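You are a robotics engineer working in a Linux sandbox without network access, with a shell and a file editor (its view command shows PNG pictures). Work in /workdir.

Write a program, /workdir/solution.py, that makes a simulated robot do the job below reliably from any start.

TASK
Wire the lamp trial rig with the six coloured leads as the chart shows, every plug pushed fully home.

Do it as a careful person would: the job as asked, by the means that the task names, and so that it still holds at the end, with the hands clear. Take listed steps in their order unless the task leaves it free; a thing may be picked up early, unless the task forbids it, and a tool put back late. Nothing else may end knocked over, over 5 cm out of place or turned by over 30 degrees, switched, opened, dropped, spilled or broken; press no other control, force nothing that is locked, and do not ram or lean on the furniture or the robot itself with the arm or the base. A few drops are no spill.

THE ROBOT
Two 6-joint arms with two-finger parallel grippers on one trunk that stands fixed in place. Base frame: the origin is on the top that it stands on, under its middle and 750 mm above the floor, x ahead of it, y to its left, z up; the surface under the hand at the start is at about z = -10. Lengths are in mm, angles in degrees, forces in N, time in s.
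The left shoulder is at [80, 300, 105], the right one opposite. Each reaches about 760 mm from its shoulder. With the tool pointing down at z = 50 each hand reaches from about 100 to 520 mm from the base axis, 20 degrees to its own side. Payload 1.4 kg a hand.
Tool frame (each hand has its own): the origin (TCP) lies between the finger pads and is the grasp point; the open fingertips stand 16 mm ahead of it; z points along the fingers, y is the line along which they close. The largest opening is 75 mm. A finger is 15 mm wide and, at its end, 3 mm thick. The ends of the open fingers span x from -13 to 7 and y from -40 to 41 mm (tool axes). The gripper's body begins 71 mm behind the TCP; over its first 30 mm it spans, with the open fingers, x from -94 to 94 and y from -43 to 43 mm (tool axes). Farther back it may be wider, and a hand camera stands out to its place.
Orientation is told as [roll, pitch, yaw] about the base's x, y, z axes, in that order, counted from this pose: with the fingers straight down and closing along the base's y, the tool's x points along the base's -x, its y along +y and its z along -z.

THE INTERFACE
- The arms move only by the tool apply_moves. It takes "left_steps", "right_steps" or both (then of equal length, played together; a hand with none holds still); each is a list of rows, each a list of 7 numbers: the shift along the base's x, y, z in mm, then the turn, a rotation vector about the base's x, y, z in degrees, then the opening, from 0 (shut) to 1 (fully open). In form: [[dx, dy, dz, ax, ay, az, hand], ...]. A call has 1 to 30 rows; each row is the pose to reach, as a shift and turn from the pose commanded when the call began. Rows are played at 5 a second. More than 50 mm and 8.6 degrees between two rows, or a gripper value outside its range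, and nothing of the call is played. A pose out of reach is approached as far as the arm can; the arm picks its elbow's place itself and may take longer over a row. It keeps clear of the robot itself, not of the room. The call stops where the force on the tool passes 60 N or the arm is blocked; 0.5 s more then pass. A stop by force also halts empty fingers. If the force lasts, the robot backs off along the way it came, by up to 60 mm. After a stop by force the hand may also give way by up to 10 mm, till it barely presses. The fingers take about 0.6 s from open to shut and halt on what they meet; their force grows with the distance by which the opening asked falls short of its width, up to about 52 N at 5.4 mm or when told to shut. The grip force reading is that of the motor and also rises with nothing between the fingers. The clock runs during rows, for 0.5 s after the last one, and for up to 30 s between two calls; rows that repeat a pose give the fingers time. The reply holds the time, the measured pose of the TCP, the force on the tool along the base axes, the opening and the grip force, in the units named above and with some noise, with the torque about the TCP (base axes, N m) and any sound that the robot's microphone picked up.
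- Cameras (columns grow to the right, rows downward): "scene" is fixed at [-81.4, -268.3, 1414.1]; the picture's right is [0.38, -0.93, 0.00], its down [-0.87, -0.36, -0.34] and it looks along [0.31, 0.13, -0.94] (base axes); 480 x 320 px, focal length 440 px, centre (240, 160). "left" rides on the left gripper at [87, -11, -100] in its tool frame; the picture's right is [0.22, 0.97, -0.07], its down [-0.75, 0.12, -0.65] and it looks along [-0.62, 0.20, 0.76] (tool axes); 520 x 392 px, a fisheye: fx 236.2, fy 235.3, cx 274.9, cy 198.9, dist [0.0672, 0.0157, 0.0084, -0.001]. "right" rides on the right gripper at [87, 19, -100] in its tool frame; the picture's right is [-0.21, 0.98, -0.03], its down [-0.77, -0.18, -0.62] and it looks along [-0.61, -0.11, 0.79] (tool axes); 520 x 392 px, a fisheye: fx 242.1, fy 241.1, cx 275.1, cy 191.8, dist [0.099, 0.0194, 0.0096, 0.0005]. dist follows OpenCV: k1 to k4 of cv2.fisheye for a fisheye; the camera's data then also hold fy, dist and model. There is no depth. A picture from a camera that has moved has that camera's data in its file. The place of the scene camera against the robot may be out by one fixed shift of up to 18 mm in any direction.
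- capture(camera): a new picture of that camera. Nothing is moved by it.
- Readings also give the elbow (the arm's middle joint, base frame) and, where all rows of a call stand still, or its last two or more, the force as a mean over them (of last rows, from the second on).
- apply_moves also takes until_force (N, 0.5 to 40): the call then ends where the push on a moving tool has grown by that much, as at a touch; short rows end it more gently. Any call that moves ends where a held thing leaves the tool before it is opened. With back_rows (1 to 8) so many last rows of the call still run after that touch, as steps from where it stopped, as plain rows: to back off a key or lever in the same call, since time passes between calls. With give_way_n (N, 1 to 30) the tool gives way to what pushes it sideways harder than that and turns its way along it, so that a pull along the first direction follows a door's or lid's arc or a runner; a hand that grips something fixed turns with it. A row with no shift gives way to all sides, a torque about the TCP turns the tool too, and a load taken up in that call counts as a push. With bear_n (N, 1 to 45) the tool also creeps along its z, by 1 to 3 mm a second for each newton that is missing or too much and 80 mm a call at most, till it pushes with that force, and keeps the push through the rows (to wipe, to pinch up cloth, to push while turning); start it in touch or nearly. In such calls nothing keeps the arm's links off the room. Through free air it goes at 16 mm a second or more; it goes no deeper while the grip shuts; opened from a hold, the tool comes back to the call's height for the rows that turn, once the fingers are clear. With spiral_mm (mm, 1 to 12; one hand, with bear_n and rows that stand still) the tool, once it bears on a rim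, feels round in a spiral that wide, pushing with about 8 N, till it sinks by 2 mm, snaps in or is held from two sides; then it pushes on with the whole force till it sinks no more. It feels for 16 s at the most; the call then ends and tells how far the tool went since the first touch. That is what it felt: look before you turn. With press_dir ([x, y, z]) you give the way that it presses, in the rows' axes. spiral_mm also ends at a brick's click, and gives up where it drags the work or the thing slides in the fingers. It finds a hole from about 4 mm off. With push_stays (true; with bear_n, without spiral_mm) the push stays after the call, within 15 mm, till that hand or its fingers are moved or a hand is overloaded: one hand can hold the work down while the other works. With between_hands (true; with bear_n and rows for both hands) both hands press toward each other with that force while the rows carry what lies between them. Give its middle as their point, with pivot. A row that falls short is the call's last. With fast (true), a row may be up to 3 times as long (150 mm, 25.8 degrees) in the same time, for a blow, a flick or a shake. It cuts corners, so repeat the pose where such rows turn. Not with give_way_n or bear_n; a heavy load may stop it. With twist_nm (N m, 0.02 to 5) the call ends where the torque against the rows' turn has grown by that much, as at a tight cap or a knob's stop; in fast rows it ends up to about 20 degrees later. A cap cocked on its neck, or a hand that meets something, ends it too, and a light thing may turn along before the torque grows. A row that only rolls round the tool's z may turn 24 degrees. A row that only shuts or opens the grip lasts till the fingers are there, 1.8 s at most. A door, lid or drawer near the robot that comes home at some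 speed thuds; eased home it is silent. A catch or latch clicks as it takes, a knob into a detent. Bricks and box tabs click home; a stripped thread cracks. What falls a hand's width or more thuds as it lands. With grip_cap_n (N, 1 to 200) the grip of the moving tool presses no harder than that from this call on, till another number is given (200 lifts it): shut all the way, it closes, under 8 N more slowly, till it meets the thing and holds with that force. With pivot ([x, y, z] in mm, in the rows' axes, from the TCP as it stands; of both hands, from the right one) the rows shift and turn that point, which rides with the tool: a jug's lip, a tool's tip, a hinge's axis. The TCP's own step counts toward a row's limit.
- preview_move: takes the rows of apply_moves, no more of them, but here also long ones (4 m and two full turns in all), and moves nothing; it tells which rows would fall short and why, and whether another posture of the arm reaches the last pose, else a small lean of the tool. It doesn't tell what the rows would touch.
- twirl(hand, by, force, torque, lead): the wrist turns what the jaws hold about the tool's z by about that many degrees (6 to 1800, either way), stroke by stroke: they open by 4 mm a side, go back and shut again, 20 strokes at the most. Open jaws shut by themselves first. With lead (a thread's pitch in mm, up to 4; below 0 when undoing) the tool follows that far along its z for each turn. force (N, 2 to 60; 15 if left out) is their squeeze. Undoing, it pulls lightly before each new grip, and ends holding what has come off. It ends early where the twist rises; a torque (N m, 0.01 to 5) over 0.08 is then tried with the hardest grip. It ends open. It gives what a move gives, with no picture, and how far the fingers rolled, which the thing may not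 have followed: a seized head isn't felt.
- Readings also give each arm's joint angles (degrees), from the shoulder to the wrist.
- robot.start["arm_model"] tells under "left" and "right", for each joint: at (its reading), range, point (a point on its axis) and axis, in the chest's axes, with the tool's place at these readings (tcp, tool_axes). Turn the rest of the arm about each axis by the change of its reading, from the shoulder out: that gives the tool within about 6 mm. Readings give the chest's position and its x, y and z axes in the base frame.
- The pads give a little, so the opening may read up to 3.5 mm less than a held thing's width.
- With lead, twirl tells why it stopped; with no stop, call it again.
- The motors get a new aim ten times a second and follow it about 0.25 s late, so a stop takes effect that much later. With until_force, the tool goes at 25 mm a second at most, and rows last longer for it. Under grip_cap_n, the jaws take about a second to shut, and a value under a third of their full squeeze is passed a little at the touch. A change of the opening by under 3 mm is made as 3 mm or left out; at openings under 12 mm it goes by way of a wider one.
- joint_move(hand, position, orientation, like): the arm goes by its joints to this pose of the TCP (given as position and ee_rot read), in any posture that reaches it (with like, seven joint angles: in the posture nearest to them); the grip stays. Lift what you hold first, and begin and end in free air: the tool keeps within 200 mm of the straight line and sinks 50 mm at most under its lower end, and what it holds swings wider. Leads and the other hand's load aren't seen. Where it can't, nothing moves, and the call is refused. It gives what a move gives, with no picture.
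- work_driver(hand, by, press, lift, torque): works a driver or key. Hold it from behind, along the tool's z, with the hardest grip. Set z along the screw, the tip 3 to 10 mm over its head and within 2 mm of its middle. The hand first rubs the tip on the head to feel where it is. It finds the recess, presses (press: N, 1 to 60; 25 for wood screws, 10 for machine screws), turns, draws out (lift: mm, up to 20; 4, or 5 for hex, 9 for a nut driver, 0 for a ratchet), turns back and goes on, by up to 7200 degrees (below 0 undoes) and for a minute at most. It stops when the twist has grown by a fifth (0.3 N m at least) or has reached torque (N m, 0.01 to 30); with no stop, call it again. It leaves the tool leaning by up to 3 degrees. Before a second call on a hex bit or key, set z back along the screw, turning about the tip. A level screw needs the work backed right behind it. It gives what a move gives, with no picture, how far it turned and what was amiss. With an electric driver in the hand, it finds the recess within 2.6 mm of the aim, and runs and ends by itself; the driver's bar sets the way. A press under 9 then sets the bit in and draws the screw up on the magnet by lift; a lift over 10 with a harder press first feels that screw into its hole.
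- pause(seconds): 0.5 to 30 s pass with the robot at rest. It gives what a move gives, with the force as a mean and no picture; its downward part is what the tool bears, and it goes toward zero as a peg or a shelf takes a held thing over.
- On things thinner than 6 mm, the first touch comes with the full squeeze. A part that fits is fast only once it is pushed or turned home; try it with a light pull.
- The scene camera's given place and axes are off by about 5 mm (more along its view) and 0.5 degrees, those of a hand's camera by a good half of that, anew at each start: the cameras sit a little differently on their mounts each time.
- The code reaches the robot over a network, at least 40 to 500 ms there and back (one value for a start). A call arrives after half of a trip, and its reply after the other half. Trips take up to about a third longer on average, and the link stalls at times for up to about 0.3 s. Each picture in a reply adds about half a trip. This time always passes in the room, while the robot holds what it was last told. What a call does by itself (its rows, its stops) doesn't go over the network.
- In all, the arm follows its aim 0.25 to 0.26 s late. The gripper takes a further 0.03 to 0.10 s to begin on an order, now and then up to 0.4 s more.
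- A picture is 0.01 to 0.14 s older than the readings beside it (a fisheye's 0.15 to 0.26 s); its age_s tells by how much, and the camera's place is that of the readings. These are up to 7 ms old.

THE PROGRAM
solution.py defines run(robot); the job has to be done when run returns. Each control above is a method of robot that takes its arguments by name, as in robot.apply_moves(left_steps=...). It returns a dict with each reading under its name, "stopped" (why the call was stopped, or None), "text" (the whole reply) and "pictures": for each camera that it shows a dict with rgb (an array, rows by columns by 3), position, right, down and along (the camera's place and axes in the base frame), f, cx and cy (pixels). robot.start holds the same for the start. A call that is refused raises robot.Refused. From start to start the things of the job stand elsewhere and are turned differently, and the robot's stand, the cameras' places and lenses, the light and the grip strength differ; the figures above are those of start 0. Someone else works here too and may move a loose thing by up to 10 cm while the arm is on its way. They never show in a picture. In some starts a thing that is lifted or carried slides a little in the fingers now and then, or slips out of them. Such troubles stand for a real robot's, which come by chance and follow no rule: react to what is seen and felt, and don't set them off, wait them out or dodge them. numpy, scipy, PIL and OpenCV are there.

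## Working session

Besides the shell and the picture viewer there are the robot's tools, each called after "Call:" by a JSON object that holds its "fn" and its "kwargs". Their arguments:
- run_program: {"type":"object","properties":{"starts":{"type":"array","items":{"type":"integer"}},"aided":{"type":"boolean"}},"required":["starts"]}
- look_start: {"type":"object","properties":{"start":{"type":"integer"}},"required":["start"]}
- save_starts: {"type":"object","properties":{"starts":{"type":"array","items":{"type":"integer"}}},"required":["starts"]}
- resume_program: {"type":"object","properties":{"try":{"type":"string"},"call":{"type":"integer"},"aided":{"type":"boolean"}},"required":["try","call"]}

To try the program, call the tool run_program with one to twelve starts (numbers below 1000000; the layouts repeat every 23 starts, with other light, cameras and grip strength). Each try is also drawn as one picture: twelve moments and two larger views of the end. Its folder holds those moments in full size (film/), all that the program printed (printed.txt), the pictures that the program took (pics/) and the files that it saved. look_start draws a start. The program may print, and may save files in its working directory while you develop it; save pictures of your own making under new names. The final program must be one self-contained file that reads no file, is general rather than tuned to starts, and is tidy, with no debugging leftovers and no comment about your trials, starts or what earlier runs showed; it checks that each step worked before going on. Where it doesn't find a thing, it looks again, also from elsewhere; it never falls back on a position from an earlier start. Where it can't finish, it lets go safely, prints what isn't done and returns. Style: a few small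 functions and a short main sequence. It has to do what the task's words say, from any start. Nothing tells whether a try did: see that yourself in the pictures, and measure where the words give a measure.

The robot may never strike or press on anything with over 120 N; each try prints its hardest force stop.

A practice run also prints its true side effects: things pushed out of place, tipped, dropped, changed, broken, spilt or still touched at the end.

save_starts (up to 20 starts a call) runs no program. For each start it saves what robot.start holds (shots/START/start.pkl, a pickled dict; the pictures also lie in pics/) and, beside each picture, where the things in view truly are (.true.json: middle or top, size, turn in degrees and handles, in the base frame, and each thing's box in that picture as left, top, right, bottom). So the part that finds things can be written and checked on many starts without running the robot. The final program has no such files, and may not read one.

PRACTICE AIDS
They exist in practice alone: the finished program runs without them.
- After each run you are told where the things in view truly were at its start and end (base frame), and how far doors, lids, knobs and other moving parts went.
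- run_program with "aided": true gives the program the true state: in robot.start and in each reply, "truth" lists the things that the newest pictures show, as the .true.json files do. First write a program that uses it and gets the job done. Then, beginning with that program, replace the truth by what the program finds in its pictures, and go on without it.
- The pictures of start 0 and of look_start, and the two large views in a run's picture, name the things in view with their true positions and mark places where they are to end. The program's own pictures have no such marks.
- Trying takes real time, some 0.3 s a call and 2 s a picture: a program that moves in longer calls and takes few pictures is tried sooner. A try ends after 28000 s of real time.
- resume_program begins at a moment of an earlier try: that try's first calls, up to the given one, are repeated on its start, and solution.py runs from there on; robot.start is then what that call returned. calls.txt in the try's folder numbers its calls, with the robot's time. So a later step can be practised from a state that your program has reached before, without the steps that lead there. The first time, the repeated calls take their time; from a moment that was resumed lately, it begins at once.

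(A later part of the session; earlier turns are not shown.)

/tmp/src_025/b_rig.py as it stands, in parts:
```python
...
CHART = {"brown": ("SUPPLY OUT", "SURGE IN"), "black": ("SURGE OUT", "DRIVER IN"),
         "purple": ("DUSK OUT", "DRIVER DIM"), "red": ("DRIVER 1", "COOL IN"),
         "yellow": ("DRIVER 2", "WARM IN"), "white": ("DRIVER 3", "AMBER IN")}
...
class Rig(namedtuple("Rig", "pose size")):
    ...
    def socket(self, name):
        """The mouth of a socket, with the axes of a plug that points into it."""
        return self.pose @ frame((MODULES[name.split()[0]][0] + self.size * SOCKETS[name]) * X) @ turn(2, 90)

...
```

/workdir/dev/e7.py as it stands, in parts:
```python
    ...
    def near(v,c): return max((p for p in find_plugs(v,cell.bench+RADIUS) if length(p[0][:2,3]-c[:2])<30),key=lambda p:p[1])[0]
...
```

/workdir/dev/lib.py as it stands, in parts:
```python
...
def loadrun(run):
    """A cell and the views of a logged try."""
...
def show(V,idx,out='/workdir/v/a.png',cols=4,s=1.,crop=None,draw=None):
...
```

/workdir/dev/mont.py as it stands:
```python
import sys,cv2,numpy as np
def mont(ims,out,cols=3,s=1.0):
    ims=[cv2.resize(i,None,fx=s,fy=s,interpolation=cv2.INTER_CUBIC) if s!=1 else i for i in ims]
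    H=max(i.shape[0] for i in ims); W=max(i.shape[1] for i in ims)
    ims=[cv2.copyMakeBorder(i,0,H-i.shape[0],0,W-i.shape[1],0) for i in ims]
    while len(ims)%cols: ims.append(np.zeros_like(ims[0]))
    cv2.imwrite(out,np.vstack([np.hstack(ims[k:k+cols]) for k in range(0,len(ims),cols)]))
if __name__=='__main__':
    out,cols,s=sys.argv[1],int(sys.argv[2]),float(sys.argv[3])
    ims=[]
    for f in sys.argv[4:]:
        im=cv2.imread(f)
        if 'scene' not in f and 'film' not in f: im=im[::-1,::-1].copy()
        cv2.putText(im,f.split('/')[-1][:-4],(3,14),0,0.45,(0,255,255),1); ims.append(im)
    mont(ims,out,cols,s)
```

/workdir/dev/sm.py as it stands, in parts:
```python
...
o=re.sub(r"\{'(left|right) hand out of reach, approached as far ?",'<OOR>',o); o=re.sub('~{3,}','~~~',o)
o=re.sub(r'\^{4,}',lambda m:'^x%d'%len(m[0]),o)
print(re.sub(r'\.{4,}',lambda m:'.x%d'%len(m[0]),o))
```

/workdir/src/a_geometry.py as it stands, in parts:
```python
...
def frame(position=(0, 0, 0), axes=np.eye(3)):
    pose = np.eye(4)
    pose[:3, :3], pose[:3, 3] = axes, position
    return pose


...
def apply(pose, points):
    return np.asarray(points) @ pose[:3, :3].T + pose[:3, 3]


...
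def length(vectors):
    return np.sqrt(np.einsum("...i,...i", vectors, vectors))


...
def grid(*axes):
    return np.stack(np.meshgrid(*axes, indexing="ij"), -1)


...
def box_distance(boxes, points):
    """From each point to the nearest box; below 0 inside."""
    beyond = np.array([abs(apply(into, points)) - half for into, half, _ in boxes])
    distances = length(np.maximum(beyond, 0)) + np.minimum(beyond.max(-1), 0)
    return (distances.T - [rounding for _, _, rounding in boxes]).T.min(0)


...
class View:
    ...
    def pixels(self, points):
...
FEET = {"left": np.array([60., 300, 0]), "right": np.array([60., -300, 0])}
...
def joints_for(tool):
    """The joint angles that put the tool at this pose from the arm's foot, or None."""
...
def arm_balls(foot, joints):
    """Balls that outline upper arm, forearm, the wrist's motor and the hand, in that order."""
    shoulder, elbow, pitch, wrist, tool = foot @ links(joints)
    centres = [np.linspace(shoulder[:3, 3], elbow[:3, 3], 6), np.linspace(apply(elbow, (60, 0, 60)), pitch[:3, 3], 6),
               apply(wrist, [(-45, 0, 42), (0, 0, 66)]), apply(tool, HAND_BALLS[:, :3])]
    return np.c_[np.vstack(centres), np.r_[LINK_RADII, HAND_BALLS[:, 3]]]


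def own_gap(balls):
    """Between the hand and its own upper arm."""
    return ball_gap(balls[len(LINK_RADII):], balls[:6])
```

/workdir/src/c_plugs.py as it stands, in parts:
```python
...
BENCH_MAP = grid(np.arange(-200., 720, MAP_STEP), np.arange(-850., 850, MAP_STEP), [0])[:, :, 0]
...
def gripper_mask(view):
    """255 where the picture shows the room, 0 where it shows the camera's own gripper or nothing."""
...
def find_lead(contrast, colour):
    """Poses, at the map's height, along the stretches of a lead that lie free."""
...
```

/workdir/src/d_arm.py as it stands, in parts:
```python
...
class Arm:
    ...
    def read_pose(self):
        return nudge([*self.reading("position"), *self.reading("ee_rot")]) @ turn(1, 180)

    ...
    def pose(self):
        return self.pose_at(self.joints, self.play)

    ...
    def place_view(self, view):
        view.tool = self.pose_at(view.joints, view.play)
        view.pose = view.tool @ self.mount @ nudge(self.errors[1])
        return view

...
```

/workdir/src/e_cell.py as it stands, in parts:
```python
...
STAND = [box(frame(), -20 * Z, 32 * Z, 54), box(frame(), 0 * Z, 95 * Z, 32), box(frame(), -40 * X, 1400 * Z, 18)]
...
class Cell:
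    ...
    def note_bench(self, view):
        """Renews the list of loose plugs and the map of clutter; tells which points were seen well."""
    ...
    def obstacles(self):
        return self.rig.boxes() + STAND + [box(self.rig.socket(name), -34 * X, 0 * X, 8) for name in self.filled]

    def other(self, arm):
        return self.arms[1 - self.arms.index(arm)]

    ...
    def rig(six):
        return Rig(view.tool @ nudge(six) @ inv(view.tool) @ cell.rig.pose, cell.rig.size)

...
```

View /workdir/runs/026_start89/film.png

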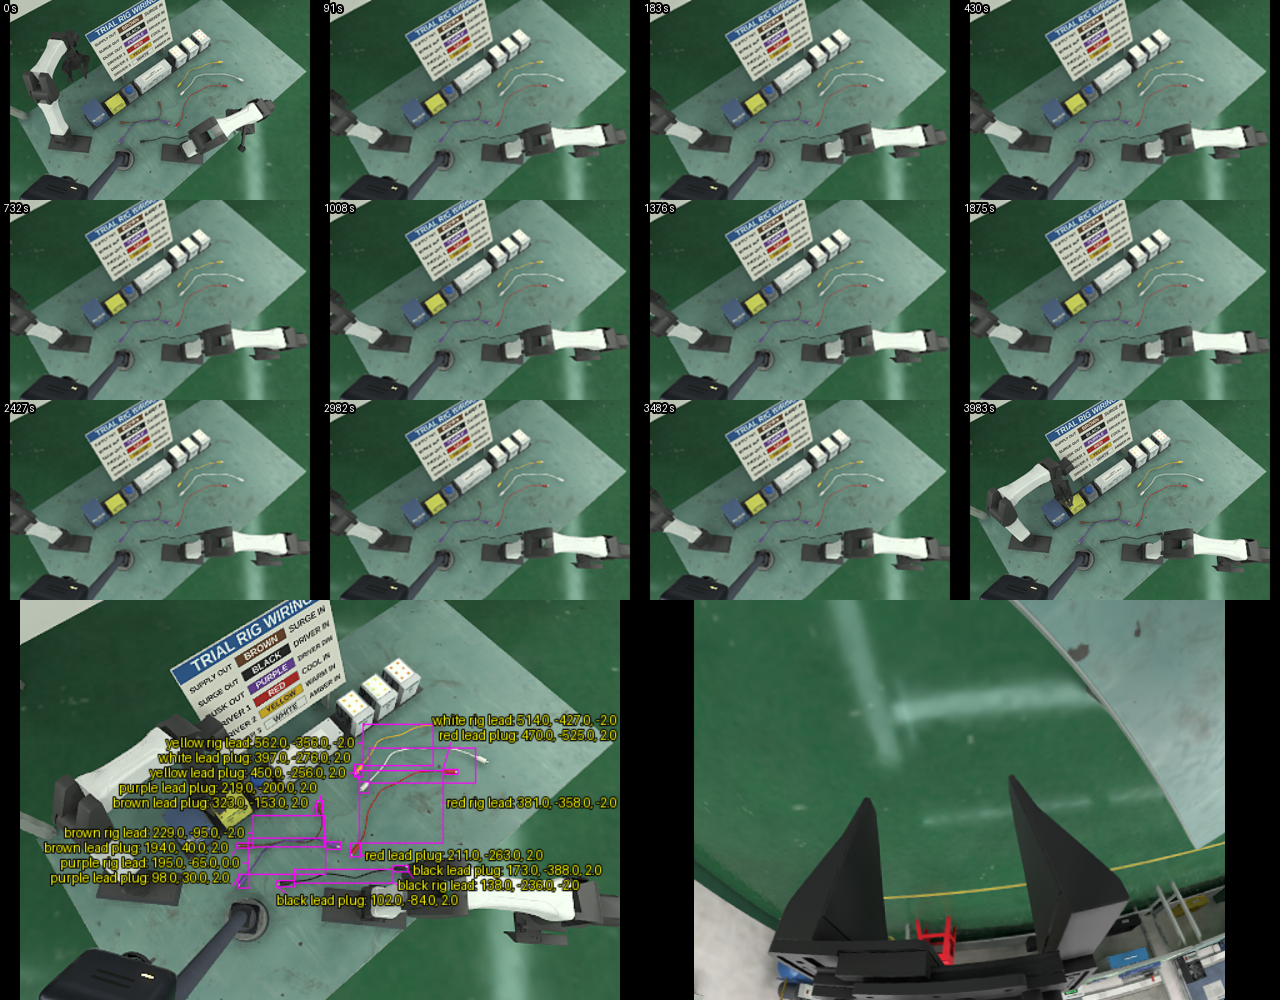

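```bash
cd /workdir; cat > /tmp/t.py <<'E'
import sys; sys.path.insert(0,'dev')
from lib import *
ims=[]
for run in('025_start66','025_start47','023_start6','025_start53'):
    c,V,C=loadrun(run)
    for u in(-720,740):
        p=apply(c.rig.pose,(u,310,-41)); F=[]
        for i,v in enumerate(V):
            v.arm.place_view(v); q=v.pixels(np.array([p,p+250*Z]))
            if (20<q).all() and (q<(500,380)).all() and cv2.erode(gripper_mask(v),np.ones((31,31)))[q[:,1].astype(int),q[:,0].astype(int)].all(): F.append((length(p-v.pose[:3,3]),i))
        if F:
            i=min(F)[1]; print(run,u,min(F))
            G=apply(c.rig.pose,grid(np.sign(u)*np.arange(600,901,100),np.arange(100,501,100),[-41]))
            show(V,[i],out='/tmp/x.png',cols=1,draw=lambda v:[(G,(0,0,255)),(p+np.outer(range(0,900,50),Z),(255,0,255))]); ims.append(cv2.imread('/tmp/x.png'))
mont(ims[:6],'v/a.png',3)
E
python3 /tmp/t.py
```

```text
025_start66 -720 (np.float64(660.5720625846436), 59)
025_start66 740 (np.float64(624.841796269012), 96)
025_start47 -720 (np.float64(582.3694764265759), 42)
025_start47 740 (np.float64(617.0808387923727), 26)
023_start6 -720 (np.float64(592.2613746727674), 51)
023_start6 740 (np.float64(622.2317840670688), 141)
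025_start53 -720 (np.float64(589.280167029695), 99)
025_start53 740 (np.float64(619.3441248910899), 58)
```

View /workdir/v/a.png

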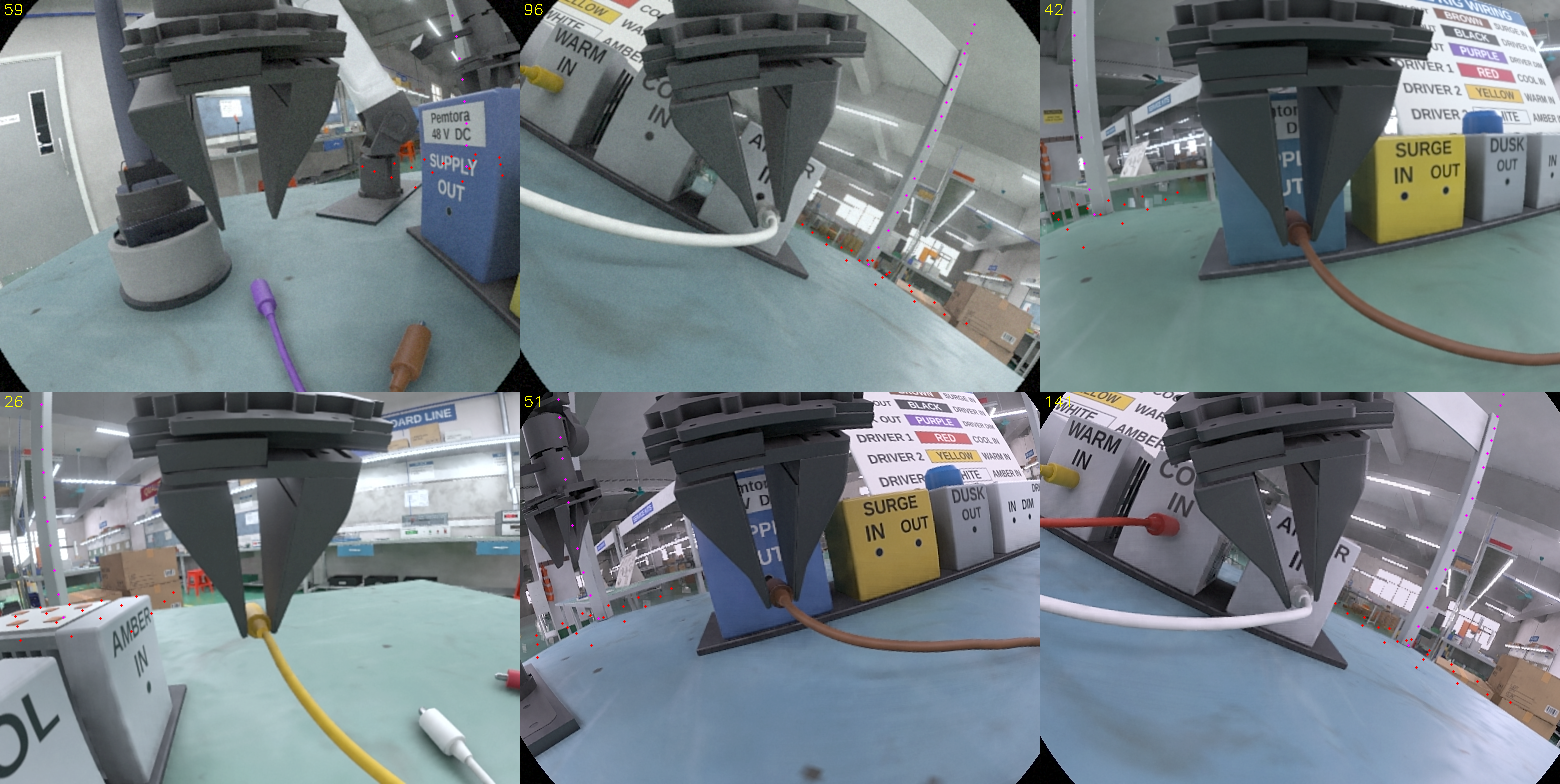

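```bash
cd /workdir; python3 dev/sm.py 026_start70 | cut -c1-200;  grep -h -E "out of reach, appro|outside" runs/026_start70/dev.txt | sed 's/hand out of reach, approached as far as the arm can//' | cut -c1-160; cat > /tmp/t.py <<'E'
import sys; sys.path.insert(0,'dev')
from lib import *
c,V,C=loadrun('026_start70')
for i,(n,k,r) in enumerate(C):
    if n=='apply_moves' and 'out of reach' in r['text']:
        a=c.arms['right_steps' in k]; a.reply=r; j=joints_for(frame(-FEET[a.name])@a.read_pose()); b=arm_balls(frame(FEET[a.name]),j); o=c.other(a); o.reply=r; ob=arm_balls(frame(FEET[o.name]),joints_for(frame(-FEET[o.name])@o.read_pose()))
        G=cdist(b[:,:3],ob[:,:3])-b[:,3:]-ob[:,3]; s=box_distance(STAND,b[3:,:3])-b[3:,3]
        print(i,a.name,j.round(),'own %.0f other %.0f'%(own_gap(b),G.min()),np.array(np.unravel_index(G.argmin(),G.shape)),'stand %.0f b%d'%(s.min(),s.argmin()+3))
E
python3 /tmp/t.py
```

```text
80 v23 yel~~~ (286,-642|-85) 0.95 r(t36) WARM IN h24:.97 w12.2ttpp IN
110 v27 yel.~~~ move(200,-307|100) 0.96 r(t-0)F (258,-427|32) h29:.97 w12.2 lay
159 v29 yel.~~~ (236,-388|47) 0.95 r(t40,l-40) DRIVER 2 h31:.94 w12.2^x6 <OOR>!right arm stopped: out of reach lay
195 v32 yel.~~~ (225,-373|44) 0.96 r(t36,l40)R12 DRIVER 2 h34:.94 w12.2^^t held(-0.5,-3.7,-11)tpppp IN
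240 v37 whi~~~ (194,-595|-89) 0.96 r(t36) AMBER IN h38:.92 w12.2tttpp IN
269 v41 whi... drag(230,-444|75) r(t-0)F (212,-592|75) lay
299 v44 whi...~~~ (228,-435|53) 0.82 r(t40,l40) DRIVER 3 !white plug is not where it was seen
322 v48 whi.. drag(190,-484|45) r(t0) (166,-563|45) lay
351 v50 whi.~~~ move(204,-508|51) 0.89 r(t20) (246,-575|-2) h52:.98 w12.2 lay
392 v52 whi.~~~ (235,-533|21) 0.97 r(t40,l40) DRIVER 3 h54:.95 w12.2tttppp IN
424 v57 red (237,125|84) 0.99 r(t36) DRIVER 1 !red plug is not where it was seen
430 v58 red.. (102,-614|-50) 0.99 r(t36) COOL IN h61:.98 w12.2ttpp IN
466 v64 red.. !no red plug can be found and reached
477 v65 red.x19 !no red plug can be found and reached
540 v77 red.x7 !no red plug can be found and reached
556 v80 red.x20 !no red plug can be found and reached
621 v93 red.x7 !no red plug can be found and reached
637 v96 bro (240,123|83) 0.99 r(t40) SUPPLY OUT h97:.95 w12.2ttppp|ttpp IN
664 v101 bro.x8 (231,-110|-88) 0.98 l(t36) SURGE IN h110:.95 w12.2tttpp IN
722 v113 pur (101,174|100) 1.00 r(t36) DUSK OUT <OOR>!right arm stopped: out of reach
731 v113 pur.. (103,170|100) 0.99 r(t36) DUSK OUT h116:.96 w12.2tttpp IN
764 v119 pur.. drag(158,-192|120) l(t-20)F (204,-121|120) <OOR> !left arm stopped: out of reach
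793 v121 pur... drag(158,-190|120) l(t-20)F (196,-110|120) <OOR> !left arm stopped: out of reach
821 v123 pur... drag(162,-222|75) l(t-35)F (189,-146|75) lay
858 v125 pur.. move(161,-212|-79) 0.99 l(t35) (230,-195|-21) h127:.97 w12.2 <OOR> !left arm stopped: out of reach lay
892 v127 pur.~ move(158,-214|-80) 0.99 r(t20)F (233,-188|-16) h129:.99 w12.2 lay
926 v129 pur.~ (211,-222|-52) 0.98 r(t36) DRIVER DIM h131:.98 w12.2ttpp IN
952 v134 bla.x6^.x16 (76,112|125) 0.91 r(t36) SURGE OUT h151:.90 w12.2ttpp IN
1045 v154 bla.x18^ <OOR>.. move(88,-177|64) 0.68 l(t-35)F (178,-24|45) !black plug is not where it was seen
1125 v169 bla.x21~ drag(118,-92|75) l(t-0)F (178,-37|75) !no free way for left arm
1209 v185 bla.x21~ drag(110,-102|75) l(t-0)F (161,-47|75) lay Traceback (most recent call last): end ['DRIVER 1', 'DRIVER IN'] real 3050
 189  239 v32 EXTRA {'right ': "row 19 (row 19: the arm would meet the robot's body; short by 16.0 mm and 6.0 degrees)"} None
 731  960 v113 EXTRA {'right ': "row 18 (row 18: the arm would meet the robot's body; short by 11.0 mm and 5.0 degrees)"} None
 793 1032 v121 EXTRA {'left ': "row 4 (row 4: the arm would meet the robot's body; short by 7.0 mm and 1.0 degrees)"} None
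 821 1052 v123 EXTRA {'left ': "row 2 (row 2: the arm would meet the robot's body; short by 3.0 mm and 0.0 degrees)"} None
 886 1103 v127 EXTRA {'left ': "row 4 (row 4: the arm would meet the robot's body; short by 11.0 mm and 0.0 degrees)"} None
1101 1406 v166 EXTRA {'right ': "row 14 (row 14: the arm would meet the robot's body; short by 9.0 mm and 3.0 degrees)"} None
188 right [ 35. -21. 140.  47. -40.  11.] own 2 other 450 [13  0] stand 38 b16
730 right [ 47. -49. 131.  86. -15.  46.] own 7 other 477 [13  2] stand 46 b19
792 left [-82.  46.  61.  51.   5. -18.] own 200 other 41 [13  2] stand 25 b19
820 left [-82.  45.  64.  49.   6. -18.] own 207 other 42 [13  2] stand 21 b19
885 left [-80.  45.  66.  45.  27. -50.] own 212 other 60 [13  2] stand 48 b17
1100 right [-14. -33. 146.  71.  15.  57.] own 19 other 460 [16  0] stand 48 b31
```

```bash
cd /workdir; cat > /tmp/t.py <<'E'
import sys; sys.path.insert(0,'dev')
import lib
from lib import *
c,V,C=loadrun('026_start70'); c.filled=V[70].filled
for v in V[66:78]: c.note_bench(v)
print([(p.colour,p.pose[:2,3].round().tolist(),round(float(p.score),2)) for p in c.plugs])
middle=np.mean([c.rig.socket(n)[:3,3] for n in CHART['red']],0); near=(length(BENCH_MAP-middle)<550)&(box_distance(c.obstacles(),BENCH_MAP)>12)
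P=find_lead(c.contrast*near[...,None],'red'); print(len(P),[p[:2,3].tolist() for p in P[::12]])
show(V,[57,58,65,66],cols=4,s=.8)
E
python3 /tmp/t.py; cat dev/t_col2.py | head -30
```

```text
[('brown', [240.0, 123.0], 0.99), ('purple', [103.0, 166.0], 0.98), ('brown', [257.0, -165.0], 0.98), ('purple', [167.0, -95.0], 0.97), ('red', [3.0, -332.0], 0.89), ('black', [78.0, 107.0], 0.87), ('black', [103.0, -166.0], 0.75)]
18 [[254.0, -540.0], [288.0, -546.0]]
from t_det import *
O=[];Ms=[]
for run in sys.argv[2:]: o,m=collect(run,2 if run=='023_start22' else 1); O+=o; Ms+=m
def plain(o): v=View.__new__(View); v.__dict__.update({k:o[2].__dict__[k] for k in('pose','focal','centre','fisheye','tool','opening','file')}); return (o[0],o[1],v.__dict__,tuple(o[3]),o[4])
pickle.dump(([plain(o) for o in O],[plain(o) for o in Ms]),open(sys.argv[1],'wb'))
```

View /workdir/v/a.png

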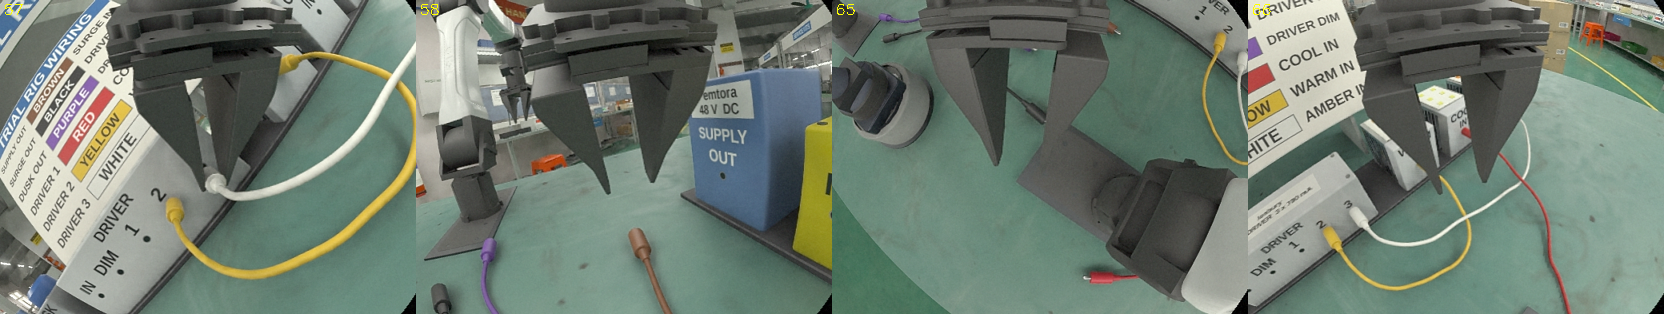

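```bash
cd /workdir && ls && wc -l src/* && cat src/a_geometry.py src/b_rig.py
```

```text
dev
pics
runs
shots
solution.py
src
start0
v
  181 src/a_geometry.py
  151 src/b_rig.py
  163 src/c_plugs.py
  204 src/d_arm.py
  194 src/e_cell.py
  169 src/f_plan.py
  273 src/g_task.py
 1335 total
"""Wires the lamp trial rig. Lengths are in mm, angles in degrees; poses are 4 x 4 matrices."""
import itertools
import math
import re
from collections import namedtuple
from contextlib import suppress

import cv2
import numpy as np
from scipy.cluster.hierarchy import fclusterdata
from scipy.interpolate import interp1d
from scipy.optimize import least_squares
from scipy.spatial.distance import cdist
from scipy.spatial.transform import Rotation

# ---------------------------------------------------------------- geometry

X, Y, Z = np.eye(3)


def frame(position=(0, 0, 0), axes=np.eye(3)):
    pose = np.eye(4)
    pose[:3, :3], pose[:3, 3] = axes, position
    return pose


def turn(axis, angle):
    """The pose that turns about x (0), y (1) or z (2)."""
    i, j = (axis + 1) % 3, (axis + 2) % 3
    pose = np.eye(4)
    pose[i, i] = pose[j, j] = math.cos(math.radians(angle))
    pose[j, i] = math.sin(math.radians(angle))
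    pose[i, j] = -pose[j, i]
    return pose


def nudge(six):
    return frame(six[:3]) @ turn(2, six[5]) @ turn(1, six[4]) @ turn(0, six[3])


def apply(pose, points):
    return np.asarray(points) @ pose[:3, :3].T + pose[:3, 3]


inv = np.linalg.inv


def length(vectors):
    return np.sqrt(np.einsum("...i,...i", vectors, vectors))


def unit(vectors):
    return vectors / (length(vectors)[..., None] + 1e-9)


def heading(vector):
    return math.degrees(math.atan2(vector[1], vector[0]))


def level(headings):
    angles = np.radians(headings)
    return np.stack([np.cos(angles), np.sin(angles), 0 * angles], -1)


def grid(*axes):
    return np.stack(np.meshgrid(*axes, indexing="ij"), -1)


def box(pose, low, high, rounding=0):
    """A box, grown to all sides by rounding."""
    return inv(pose @ frame(np.add(low, high) / 2)), np.subtract(high, low) / 2, rounding


def box_distance(boxes, points):
    """From each point to the nearest box; below 0 inside."""
    beyond = np.array([abs(apply(into, points)) - half for into, half, _ in boxes])
    distances = length(np.maximum(beyond, 0)) + np.minimum(beyond.max(-1), 0)
    return (distances.T - [rounding for _, _, rounding in boxes]).T.min(0)


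def ball_gap(these, those):
    return (cdist(these[:, :3], those[:, :3]) - these[:, 3:] - those[:, 3]).min()


class View:
    """A picture together with the pose of the camera that took it."""

    def __init__(self, picture):
        self.rgb = picture["rgb"]
        axes = np.array([picture[key] for key in ("right", "down", "along")]).T
        self.pose = frame(picture["position"], Rotation.from_matrix(axes).as_matrix())
        self.focal = np.array([picture["f"], picture.get("fy", picture["f"])])
        self.centre = np.array([picture["cx"], picture["cy"]]) - 0.5
        self.fisheye = picture.get("dist") if picture.get("model") == "fisheye" else None

    def pixels(self, points):
        local = apply(inv(self.pose), points)
        off_axis = length(local[..., :2]) + 1e-9
        angle = np.minimum(np.arctan2(off_axis, local[..., 2]), 1.5)
        if self.fisheye is None:
            radius = np.tan(angle)
        else:
            radius = angle * np.polyval([*self.fisheye[::-1], 1], angle ** 2)
        return self.centre + self.focal * local[..., :2] * (radius / off_axis)[..., None]

    def sample(self, image, points):
        """The image's values at a 2-d array of points in the room; 0 outside the picture."""
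        return cv2.remap(image, self.pixels(points).astype(np.float32), None, cv2.INTER_LINEAR)


# ---------------------------------------------------------------- the arms' build

# Joints: base yaw, shoulder, elbow, wrist pitch, wrist yaw, roll; all counted as on the right arm.
FEET = {"left": np.array([60., 300, 0]), "right": np.array([60., -300, 0])}
UPPER_ARM, FOREARM, WRIST, HAND = (0, 0, 264), (245, 0, 60), (74, 0, 0), (44, 0, 166.3)
SHOULDER = (20, 0, 105)


def links(joints):
    """Poses of shoulder, elbow, wrist pitch joint, wrist centre and tool, from the arm's foot."""
    shoulder = turn(2, joints[0]) @ frame(SHOULDER)
    elbow = shoulder @ turn(1, joints[1]) @ frame(UPPER_ARM)
    pitch = elbow @ turn(1, joints[2] - 90) @ frame(FOREARM)
    wrist = pitch @ turn(1, joints[3]) @ frame(WRIST)
    tool = wrist @ turn(2, joints[4]) @ turn(0, joints[5]) @ turn(1, 90) @ frame(HAND)
    return np.array([shoulder, elbow, pitch, wrist, tool])


def joints_for(tool):
    """The joint angles that put the tool at this pose from the arm's foot, or None."""
    x, y, z = tool[:3, 3] - tool[:3, :3] @ HAND
    yaw = heading((x, y))
    hand = turn(2, -yaw) @ tool @ turn(1, -90)
    pitch = math.atan2(-hand[2, 0], hand[0, 0])
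    ahead = math.hypot(x, y) - SHOULDER[0] - WRIST[0] * math.cos(pitch)
    above = z - SHOULDER[2] + WRIST[0] * math.sin(pitch)
    upper, fore = UPPER_ARM[2], math.hypot(*FOREARM)
    cosine = (ahead ** 2 + above ** 2 - upper ** 2 - fore ** 2) / (2 * upper * fore)
    if abs(cosine) > 1:
        return None
    bend = math.acos(cosine)
    shoulder = math.atan2(ahead, above) - math.atan2(fore * math.sin(bend), upper + fore * cosine)
    elbow = bend + math.atan2(FOREARM[2], FOREARM[0])
    return np.degrees([math.radians(yaw), shoulder, elbow, pitch + math.pi / 2 - shoulder - elbow,
                       math.asin(np.clip(hand[1, 0], -1, 1)), math.atan2(-hand[1, 2], hand[1, 1])])


def levers(joints, point):
    """How a point of the tool moves with each joint, in mm per radian."""
    shoulder, elbow, pitch, wrist, tool = links(joints)
    axes = [Z, shoulder[:3, 1], elbow[:3, 1], pitch[:3, 1], wrist[:3, 2], tool[:3, 2]]
    pivots = np.array([np.eye(4), shoulder, elbow, pitch, wrist, wrist])[:, :3, 3]
    return np.cross(axes, apply(tool, point) - pivots)


def hand_balls():
    """Balls (x, y, z, radius) that outline the fingers, the gripper's body and the camera."""
    balls = [(-44, 0, -130, 40), (-44, 0, -166, 42), (87, 12, -103, 22), (87, -12, -103, 22), (45, 0, -105, 20)]
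    for z, front, side in ((11, -3, 14), (-8, -20, 20), (-29, -38, 28), (-44, -56, 36), (-60, -92, 30)):
        balls += [(x, y, z, 3) for x in (4, front) for y in (-side, side)]
    balls += [(-44 + 44 * x, 38 * y, z, 6) for x, y, _ in level(np.arange(0, 360, 30)) for z in (-77, -100)]
    return np.array(balls)


HAND_BALLS = hand_balls()
LINK_RADII = [40, 36, 36, 36, 36, 44] + [40] * 6 + [30, 42]


def arm_balls(foot, joints):
    """Balls that outline upper arm, forearm, the wrist's motor and the hand, in that order."""
    shoulder, elbow, pitch, wrist, tool = foot @ links(joints)
    centres = [np.linspace(shoulder[:3, 3], elbow[:3, 3], 6), np.linspace(apply(elbow, (60, 0, 60)), pitch[:3, 3], 6),
               apply(wrist, [(-45, 0, 42), (0, 0, 66)]), apply(tool, HAND_BALLS[:, :3])]
    return np.c_[np.vstack(centres), np.r_[LINK_RADII, HAND_BALLS[:, 3]]]


def own_gap(balls):
    """Between the hand and its own upper arm."""
    return ball_gap(balls[len(LINK_RADII):], balls[:6])


# ---------------------------------------------------------------- the rig

# The rig's axes: to the right along its front, into the sockets, up; from the middle of the sockets' row.
MODULES = {  # middle, width, depth, top, colour
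    "SUPPLY": (-374.6, 85, 85, 77, (55, 95, 150)), "SURGE": (-264.7, 85, 60, 45, (180, 165, 45)),
    "DUSK": (-166.5, 63, 60, 45, (115, 120, 130)), "DRIVER": (-1.4, 214, 70, 45, (185, 185, 190)),
    "WARM": (190.8, 67, 85, 45, (185, 185, 185)), "COOL": (282.8, 67, 85, 45, (185, 185, 185)),
    "AMBER": (374.8, 67, 85, 45, (185, 185, 185))}
SOCKETS = {"SUPPLY OUT": 0, "SURGE IN": -20, "SURGE OUT": 20, "DUSK OUT": 0,  # from the module's middle
           "DRIVER IN": -84, "DRIVER DIM": -44, "DRIVER 1": 2, "DRIVER 2": 42, "DRIVER 3": 82,
           "WARM IN": 0, "COOL IN": 0, "AMBER IN": 0}
CHART = {"brown": ("SUPPLY OUT", "SURGE IN"), "black": ("SURGE OUT", "DRIVER IN"),
         "purple": ("DUSK OUT", "DRIVER DIM"), "red": ("DRIVER 1", "COOL IN"),
         "yellow": ("DRIVER 2", "WARM IN"), "white": ("DRIVER 3", "AMBER IN")}
WORD_SIZES = {"OUT": (30.5, 10.5), "IN": (15.5, 13), "DIM": (29.5, 12.5), "1": (5.5, 13.5),
              "2": (9, 12), "3": (8.5, 11.5), "SUPPLY": (53, 10), "SURGE": (53, 10.5),
              "DUSK": (49.5, 12.5), "DRIVER": (53, 10), "WARM": (53, 12.5), "COOL": (52.5, 13),
              "AMBER": (53, 10.5)}
SOCKET_HEIGHT, PLATE = 35, 6.5
FINE = 0.5  # mm per pixel of a flattened view of the rig's front


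def word_image(word):
    canvas = np.zeros((120, 100 * len(word)), np.uint8)
    cv2.putText(canvas, word, (15, 90), cv2.FONT_HERSHEY_SIMPLEX, 3, 255, 12)
    x, y, w, h = cv2.boundingRect(canvas)
    size = [round(side / FINE) for side in WORD_SIZES[word]]
    return cv2.resize(canvas[y:y + h, x:x + w], size, interpolation=cv2.INTER_AREA) / 255


def front_marks():
    """Of each hole and word on the rig's front: its module's middle, its place from there, its look."""
    steps = np.arange(-4.5, 4.6, FINE)
    marks = [(module, (0, 0, 34.5), word_image(module)) for module in MODULES]
    for name, across in SOCKETS.items():
        module, word = name.split()
        marks += [(module, (across - 1.3 * (word == "1"), 0, 16.1), word_image(word))]
    marks = [(module, place, look if module == "SUPPLY" else -look) for module, place, look in marks]
    marks += [(name.split()[0], (across, 0, 0), -1. * (length(grid(steps, steps)) < 3.3)) for name, across in SOCKETS.items()]
    return [(MODULES[module][0] * X, np.array(place), cv2.GaussianBlur(np.pad(look, 5).astype(np.float32), (0, 0), 1.8))
            for module, place, look in marks]


MARKS = front_marks()


class Rig(namedtuple("Rig", "pose size")):
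    """size: how large the modules are against their listed measures."""

    def points(self, middles, places):
        return apply(self.pose, middles + self.size * np.asarray(places))

    def socket(self, name):
        """The mouth of a socket, with the axes of a plug that points into it."""
        return self.pose @ frame((MODULES[name.split()[0]][0] + self.size * SOCKETS[name]) * X) @ turn(2, 90)

    def bench(self):
        return self.pose[2, 3] - self.size * SOCKET_HEIGHT - PLATE

    def boxes(self):
        """The modules, the dusk sensor, the plate under them and the chart behind."""
        parts = [(middle, (-width / 2, 0, -50), (width / 2, depth, top)) for middle, width, depth, top, _ in MODULES.values()]
        parts += [(MODULES["DUSK"][0], (-18, 10, 0), (18, 50, 67)), (0, (-440, -10, -50), (440, 95, -SOCKET_HEIGHT))]
        return [box(self.pose @ frame(middle * X), *self.size * np.array(corners)) for middle, *corners in parts] + [
            box(self.pose @ frame(111 * Y) @ turn(0, -19), (-215, -3, -50), (245, 40, 440))]


def rig_at(x, y, z, yaw, size):
    return Rig(frame((x, y, z)) @ turn(2, yaw - 90), size)


def tints(rgb):
    """Brightness and two hues, on a scale on which a change of the light is only a shift."""
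    mix = np.array([[.2, .2, .2], [1, 1, -2], [-2, 2, 0]], np.float32)
    return np.log(np.asarray(rgb, np.float32) + 15) @ mix.T


def colour_sketch():
    """Points on and around the rig, with their colours."""
    dots = []
    for middle, width, depth, top, colour in MODULES.values():
        for across in middle + np.linspace(-.3, .3, 3) * width:
            dots += [((across, .25 * depth, top), colour), ((across, .75 * depth, top), colour),
                     ((across, 0, -12), colour)]
    dots += [((across, back, -SOCKET_HEIGHT), (45, 45, 45)) for across in (-320, -120, 123, 138, 237, 329)
             for back in (5, 25)]
    dots += [((across, back, -SOCKET_HEIGHT - PLATE), (95, 135, 130)) for across in range(-400, 401, 50)
             for back in (-30, -60)]
    dots += [((across, back, -SOCKET_HEIGHT - PLATE), (95, 135, 130)) for across in (-480, 480) for back in (-20, 20)]
    return np.array([place for place, _ in dots]), tints([colour for _, colour in dots])


def spot_rig(views):
    """A first guess of the rig's place, where its colours agree best with all the pictures."""
    places, wanted = colour_sketch()
    images = [np.dstack([cv2.GaussianBlur(tints(view.rgb), (0, 0), 1.5), np.ones(view.rgb.shape[:2], np.float32)])
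              for view in views]

    def agreement(origins, yaw):
        points = origins[:, None] + apply(turn(2, yaw - 90), places)
        total = 0
        for view, image in zip(views, images):
            sampled = view.sample(image, points)
            seen = sampled[..., 3:] > .99
            count = seen.sum(1, keepdims=True) + 1e-6
            found, sought = ((part - (part * seen).sum(1, keepdims=True) / count) * seen
                             for part in (sampled[..., :3], wanted))
            spread = np.sqrt(((found ** 2).sum((1, 2)) + 5) * ((sought ** 2).sum((1, 2)) + 5))
            total = total + (found * sought).sum((1, 2)) / spread * count.ravel()
        return total.max(), *origins[total.argmax()], yaw

    origins = grid(np.arange(150, 700, 15.), np.arange(-450, 450, 15.), [35]).reshape(-1, 3)
    _, x, y, z, yaw = max(agreement(origins, yaw) for yaw in range(-75, 76, 3))
    origins = grid(x + np.arange(-20, 21, 4), y + np.arange(-20, 21, 4), [z]).reshape(-1, 3)
    return rig_at(*max(agreement(origins, yaw + by) for by in range(-3, 4))[1:], 1)


def peak(scores):
    """The highest score and its place, between the pixels, from the middle of the array."""
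    i, j = np.unravel_index(scores[1:-1, 1:-1].argmax(), np.subtract(scores.shape, 2))
    near = scores[i:i + 3, j:j + 3]
    if near.max() > near[1, 1]:
        return 0, np.zeros(2)
    between = [(line[0] - line[2]) / (2 * (line[0] - 2 * line[1] + line[2]) - 1e-9) for line in (near[:, 1], near[1])]
    return near[1, 1], np.array([i + 1, j + 1]) + between - (np.array(scores.shape) - 1) / 2


def find_marks(view, rig, reach, marks=MARKS):
    """The marks seen within reach of where they are expected: module's middle, place, and ray from the camera."""
    grey = cv2.cvtColor(view.rgb, cv2.COLOR_RGB2GRAY).astype(np.float32)
    eye = apply(inv(rig.pose), view.pose[:3, 3])
    found = []
    for middle, place, look in marks:
        distance = length(eye - middle - place)
        if -eye[1] < distance * max(.35, distance / 560):
            continue
        rows, columns = (np.arange(n + round(2 * reach / FINE)) * FINE for n in look.shape)
        window = rig.points(middle, place + grid(rows.mean() - rows, [0], columns - columns.mean())[:, 0, :, ::-1])
        score, (down, right) = peak(cv2.matchTemplate(view.sample(grey, window), look, cv2.TM_CCOEFF_NORMED))
        if score > (0.88 if place[2] == 0 else 0.75):
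            seen = rig.points(middle, place + FINE * np.array([right, 0, -down]))
            found.append((middle, place, unit(apply(inv(view.pose), seen))))
    return np.array(found).reshape(-1, 3, 3)


def find_names(view, rig, reach):
    """Of the marks only the modules' names, which can't be mistaken, sought at several depths."""
    return np.vstack([find_marks(view, Rig(rig.pose @ frame(depth * Y), rig.size), reach, MARKS[:len(MODULES)])
                      for depth in np.linspace(-.6, .6, 5) * reach])
```

```bash
cd /workdir && cat src/c_plugs.py
```

```text
# ---------------------------------------------------------------- seeing plugs

# A plug's axes: toward its pin, to the left, up; from the middle of its body.
RADIUS, HALF_BODY, PIN = 6.5, 12.2, 9
TIP = frame((HALF_BODY + PIN) * X)
Plug = namedtuple("Plug", "colour pose score")
LEAD_TINTS = {"brown": (-.22, .92, -1.1), "black": (-.33, .11, -.35), "purple": (-.08, -.8, -1.1),  # against the bench
              "red": (-.28, 1.25, -2.3), "yellow": (0, 2.35, -.84), "white": (.33, .22, -.44)}
LIKELY, SURE = .58, .78  # scores of a plug
MAP_STEP = 2
BENCH_MAP = grid(np.arange(-200., 720, MAP_STEP), np.arange(-850., 850, MAP_STEP), [0])[:, :, 0]


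def apart(plug, other):
    return length((plug.pose - other.pose)[:3, 3])


def on_map(image, points):
    cells = np.clip(((points - BENCH_MAP[0, 0])[..., :2] / MAP_STEP).round(), 0, np.subtract(image.shape, 1)).astype(int)
    return image[cells[..., 0], cells[..., 1]]


def outline(grow):
    """Points round a plug's body as it is seen: along it, beside it, toward the end's visible rim."""
    radius, half = RADIUS + grow, HALF_BODY + grow
    arc = np.radians([20, 45, 70, 90, 110, 135, 160])
    front = np.c_[np.full(7, half), radius * np.cos(arc), radius * np.sin(arc)]
    sides = grid(np.linspace(-10, 10, 4), [-radius, radius], [0]).reshape(-1, 3)
    return np.vstack([front, -front[[0, 1, 5, 6]], sides])


def sample_plugs(view, image, centres, axes, points):
    """The image's values at such points, for many guesses of a plug."""
    sight = centres - view.pose[:3, 3]
    beside = unit(np.cross(axes, sight))
    rim = np.cross(axes, beside) * np.sign((axes * sight).sum(-1, keepdims=True))
    return view.sample(image, centres[:, None] + points @ np.stack([axes, beside, rim], 1))


def fit_lying_plug(view, image, colour, ground, centre):
    """The pose, near centre and at its height, at which a plug of this colour best explains the image."""
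    likeness = 1 / (1 + ((length(image - colour) + .02) / (length(image - ground) + .02)) ** 4)
    parts = [(np.outer([-18, -22, -26, -30, -34], X), .3), (np.outer([20, 25, 29, 33], X), -.3),
             (outline(-4), .4), (outline(-1.2), .6), (outline(1.2), -.6), (outline(3.5), -.4)]
    points = np.vstack([part for part, _ in parts])
    weights = np.concatenate([np.full(len(part), weight / len(part) / 1.3) for part, weight in parts])
    best = np.array([[*centre, 0]])
    for shifts, turns, kept in ((np.arange(-14, 15, 2), np.arange(-180, 180, 15), 16),
                                (np.arange(-2, 2.1, 1), np.arange(-8, 9, 4), 3),
                                (np.arange(-.6, .7, .3), np.arange(-2, 3), 1)):
        guesses = (best[:, None] + grid(shifts, shifts, [0], turns).reshape(-1, 4)).reshape(-1, 4)
        values = sample_plugs(view, likeness, guesses[:, :3], level(guesses[:, 3]), points)
        scores = values @ weights - .18 * values[:, -8:].reshape(-1, 4, 2).mean(1).max(1)  # neither side goes on
        best = guesses[np.argsort(-scores)[:kept]]
    return frame(best[0, :3]) @ turn(2, best[0, 3]), scores.max()


def sample_outline(view, image, pose, grow):
    return sample_plugs(view, image, pose[None, :3, 3], pose[None, :3, 0], outline(grow))[0]


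def colour_name(contrast):
    miss, name = min((length(contrast - strength * np.array(tint)), name)
                     for name, tint in LEAD_TINTS.items() for strength in np.arange(.65, 1.3, .05))
    return name if miss < .5 * length(contrast) > .13 else None


def see_held(views, tip):
    """The pose of the held plug's tip in the tool's axes, by the edges of its body's two ends."""
    images = [cv2.GaussianBlur(tints(view.rgb) * np.float32([2, .5, .5]), (0, 0), .6) for view in views]
    body, radius = tip @ inv(TIP), views[-1].opening / 2 + .3
    ups = np.arange(-10, 10.1, .25)
    shifts = grid([0], np.arange(-1.5, 1.6, .25), ups)[0]

    def edge(end, angles):
        inner, outer = (shifts.reshape(-1, 1, 3) + end * X + level(angles)[:, ::-1] * (radius + by) for by in (-.5, .5))
        steps = [view.sample(image, apply(view.tool @ body, inner)) - view.sample(image, apply(view.tool @ body, outer))
                 for view, image in zip(views, images)]
        return (length(steps) / (length(steps) + .15)).mean((0, 2)).reshape(shifts.shape[:2])

    eye = (inv(views[-1].tool @ body) @ views[-1].pose)[0, 3]
    rear, front = (edge(end, range(0, 360, 12) if end * eye > 0 else range(-50, 51, 10)) for end in (-HALF_BODY, HALF_BODY))
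    scores = rear[:, :, None] + .5 * front[:, None] - .001 * ups[:, None] ** 2 - .015 * abs(ups[:, None] - ups)
    side, low, high = np.unravel_index(scores.argmax(), scores.shape)
    pitch = heading((2 * HALF_BODY, ups[low] - ups[high]))
    return body @ frame((shifts[side, low] + shifts[side, high]) / 2) @ turn(1, pitch) @ TIP


def gripper_mask(view):
    """255 where the picture shows the room, 0 where it shows the camera's own gripper or nothing."""
    mask = np.where(cv2.blur(view.rgb, (9, 9)).max(-1) > 8, 255, 0).astype(np.uint8)
    half = view.opening / 2
    finger = np.array([(7, half, 16), (7, half + 4, 16), (7, half + 14, -20), (7, half + 27, -50),
                       (7, half + 27, -70), (7, half, -70), (-58, half, -42)])
    body = (level(range(0, 360, 15)) * 55 + [[[-44, 0, -62]], [[-44, 0, -150]]]).reshape(-1, 3)
    for part in (finger, finger * (1, -1, 1), body):
        cv2.fillConvexPoly(mask, cv2.convexHull(view.pixels(apply(view.tool, part)).astype(np.int32)), 0)
    return mask


def in_sight(view, plane, boxes):
    """Which points of the bench's map the picture shows, near enough and with nothing before them."""
    eye, height = view.pose[:3, 3], plane[0, 0, 2]
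    seen = view.sample(gripper_mask(view), plane)
    for into, half, rounding in boxes:
        corners = apply(inv(into), grid(*np.outer(half + rounding, (-1, 1))).reshape(-1, 3))
        corners[:, 2] = np.maximum(corners[:, 2], height)
        stretch = (eye[2] - height) / np.maximum(eye[2] - corners[:, 2:], 10)
        shadow = ((eye + (corners - eye) * stretch) - plane[0, 0])[:, 1::-1] / MAP_STEP
        cv2.fillConvexPoly(seen, cv2.convexHull(shadow.astype(np.int32)), 0)
    return (seen > 250) & (length(plane - eye) < min(2.6 * (eye[2] - height), 380))


def strength_of(colour, contrast):
    """How strongly a lead's colour shows at each point of a map of contrasts."""
    return np.maximum(3 * contrast @ unit(np.array(LEAD_TINTS[colour])) - 2 * length(contrast), 0)


def blobs(contrast):
    """Cells of the map at which something thick has the colour of a lead."""
    cells = []
    for colour in LEAD_TINTS:
        thick = cv2.GaussianBlur(cv2.erode(strength_of(colour, contrast), None), (0, 0), 2.5)
        cells += [cell for cell in np.argwhere((thick == cv2.dilate(thick, np.ones((9, 9)))) & (thick > .1))
                  if all(length(cell - other) > 3 for other in cells)]
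    return cells


def find_lead(contrast, colour):
    """Poses, at the map's height, along the stretches of a lead that lie free."""
    strengths = {name: cv2.GaussianBlur(strength_of(name, contrast), (0, 0), .8) for name in LEAD_TINTS}
    image, anything = strengths[colour] / length(LEAD_TINTS[colour]), np.max([*strengths.values()], 0) > .3
    spots, headings = BENCH_MAP[image > .25][::3], range(0, 180, 15)
    patch = grid(range(-16, 17, 4), [0, -8, 8, -11, 11, -14, 14], [0])[:, :, 0]
    strips = spots[:, None, None, None] + [apply(turn(2, angle), patch) for angle in headings]
    values, alone = on_map(image, strips), on_map(anything, strips[..., 1:, :]).sum((-1, -2)) < 3
    scores = (values[..., 0] - values[..., 1:3].max(-1)).min(-1) * alone
    poses = [frame(spots[i]) @ turn(2, headings[j]) for i, j in enumerate(scores.argmax(1)) if scores[i, j] > .2
             and max(strengths, key=lambda name: on_map(strengths[name], strips[i, j, :, 0]).sum()) == colour]
    if len(poses) < 4:
        return []
    groups = fclusterdata([pose[:3, 3] for pose in poses], 60, "distance")
    return np.array(poses)[groups == np.bincount(groups).argmax()]


def find_plugs(view, plane, seen):
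    """The plugs that lie on the bench, and a map of contrasts to the bare bench."""
    image, flat = tints(view.rgb), cv2.medianBlur(view.sample(view.rgb, plane), 3)
    around = cv2.blur(flat * (1. * seen[..., None]), (45, 45)) / (cv2.blur(1. * seen, (45, 45))[..., None] + 1e-6)
    flat[~seen] = around[~seen]
    bench = tints(cv2.medianBlur(flat, 41))
    contrast = (tints(flat) - bench) * seen[..., None]
    plugs = []
    for i, j in blobs(contrast):
        colour = tints(np.median(flat[max(i - 2, 0):i + 3, max(j - 2, 0):j + 3], (0, 1)))
        pose, _ = fit_lying_plug(view, image, colour, bench[i, j], plane[i, j])
        colour, shadow = (np.median(sample_outline(view, image, pose, grow), 0) for grow in (-4, 2.5))
        name = colour_name(colour - bench[i, j])
        if name and np.mean(sample_outline(view, gripper_mask(view), pose, 2.5) > 0) > .85:
            plugs.append(Plug(name, *fit_lying_plug(view, image, colour, shadow, pose[:3, 3])))
    return [plug for plug in plugs if plug.score > LIKELY and on_map(seen, plug.pose[:3, 3])], contrast
```

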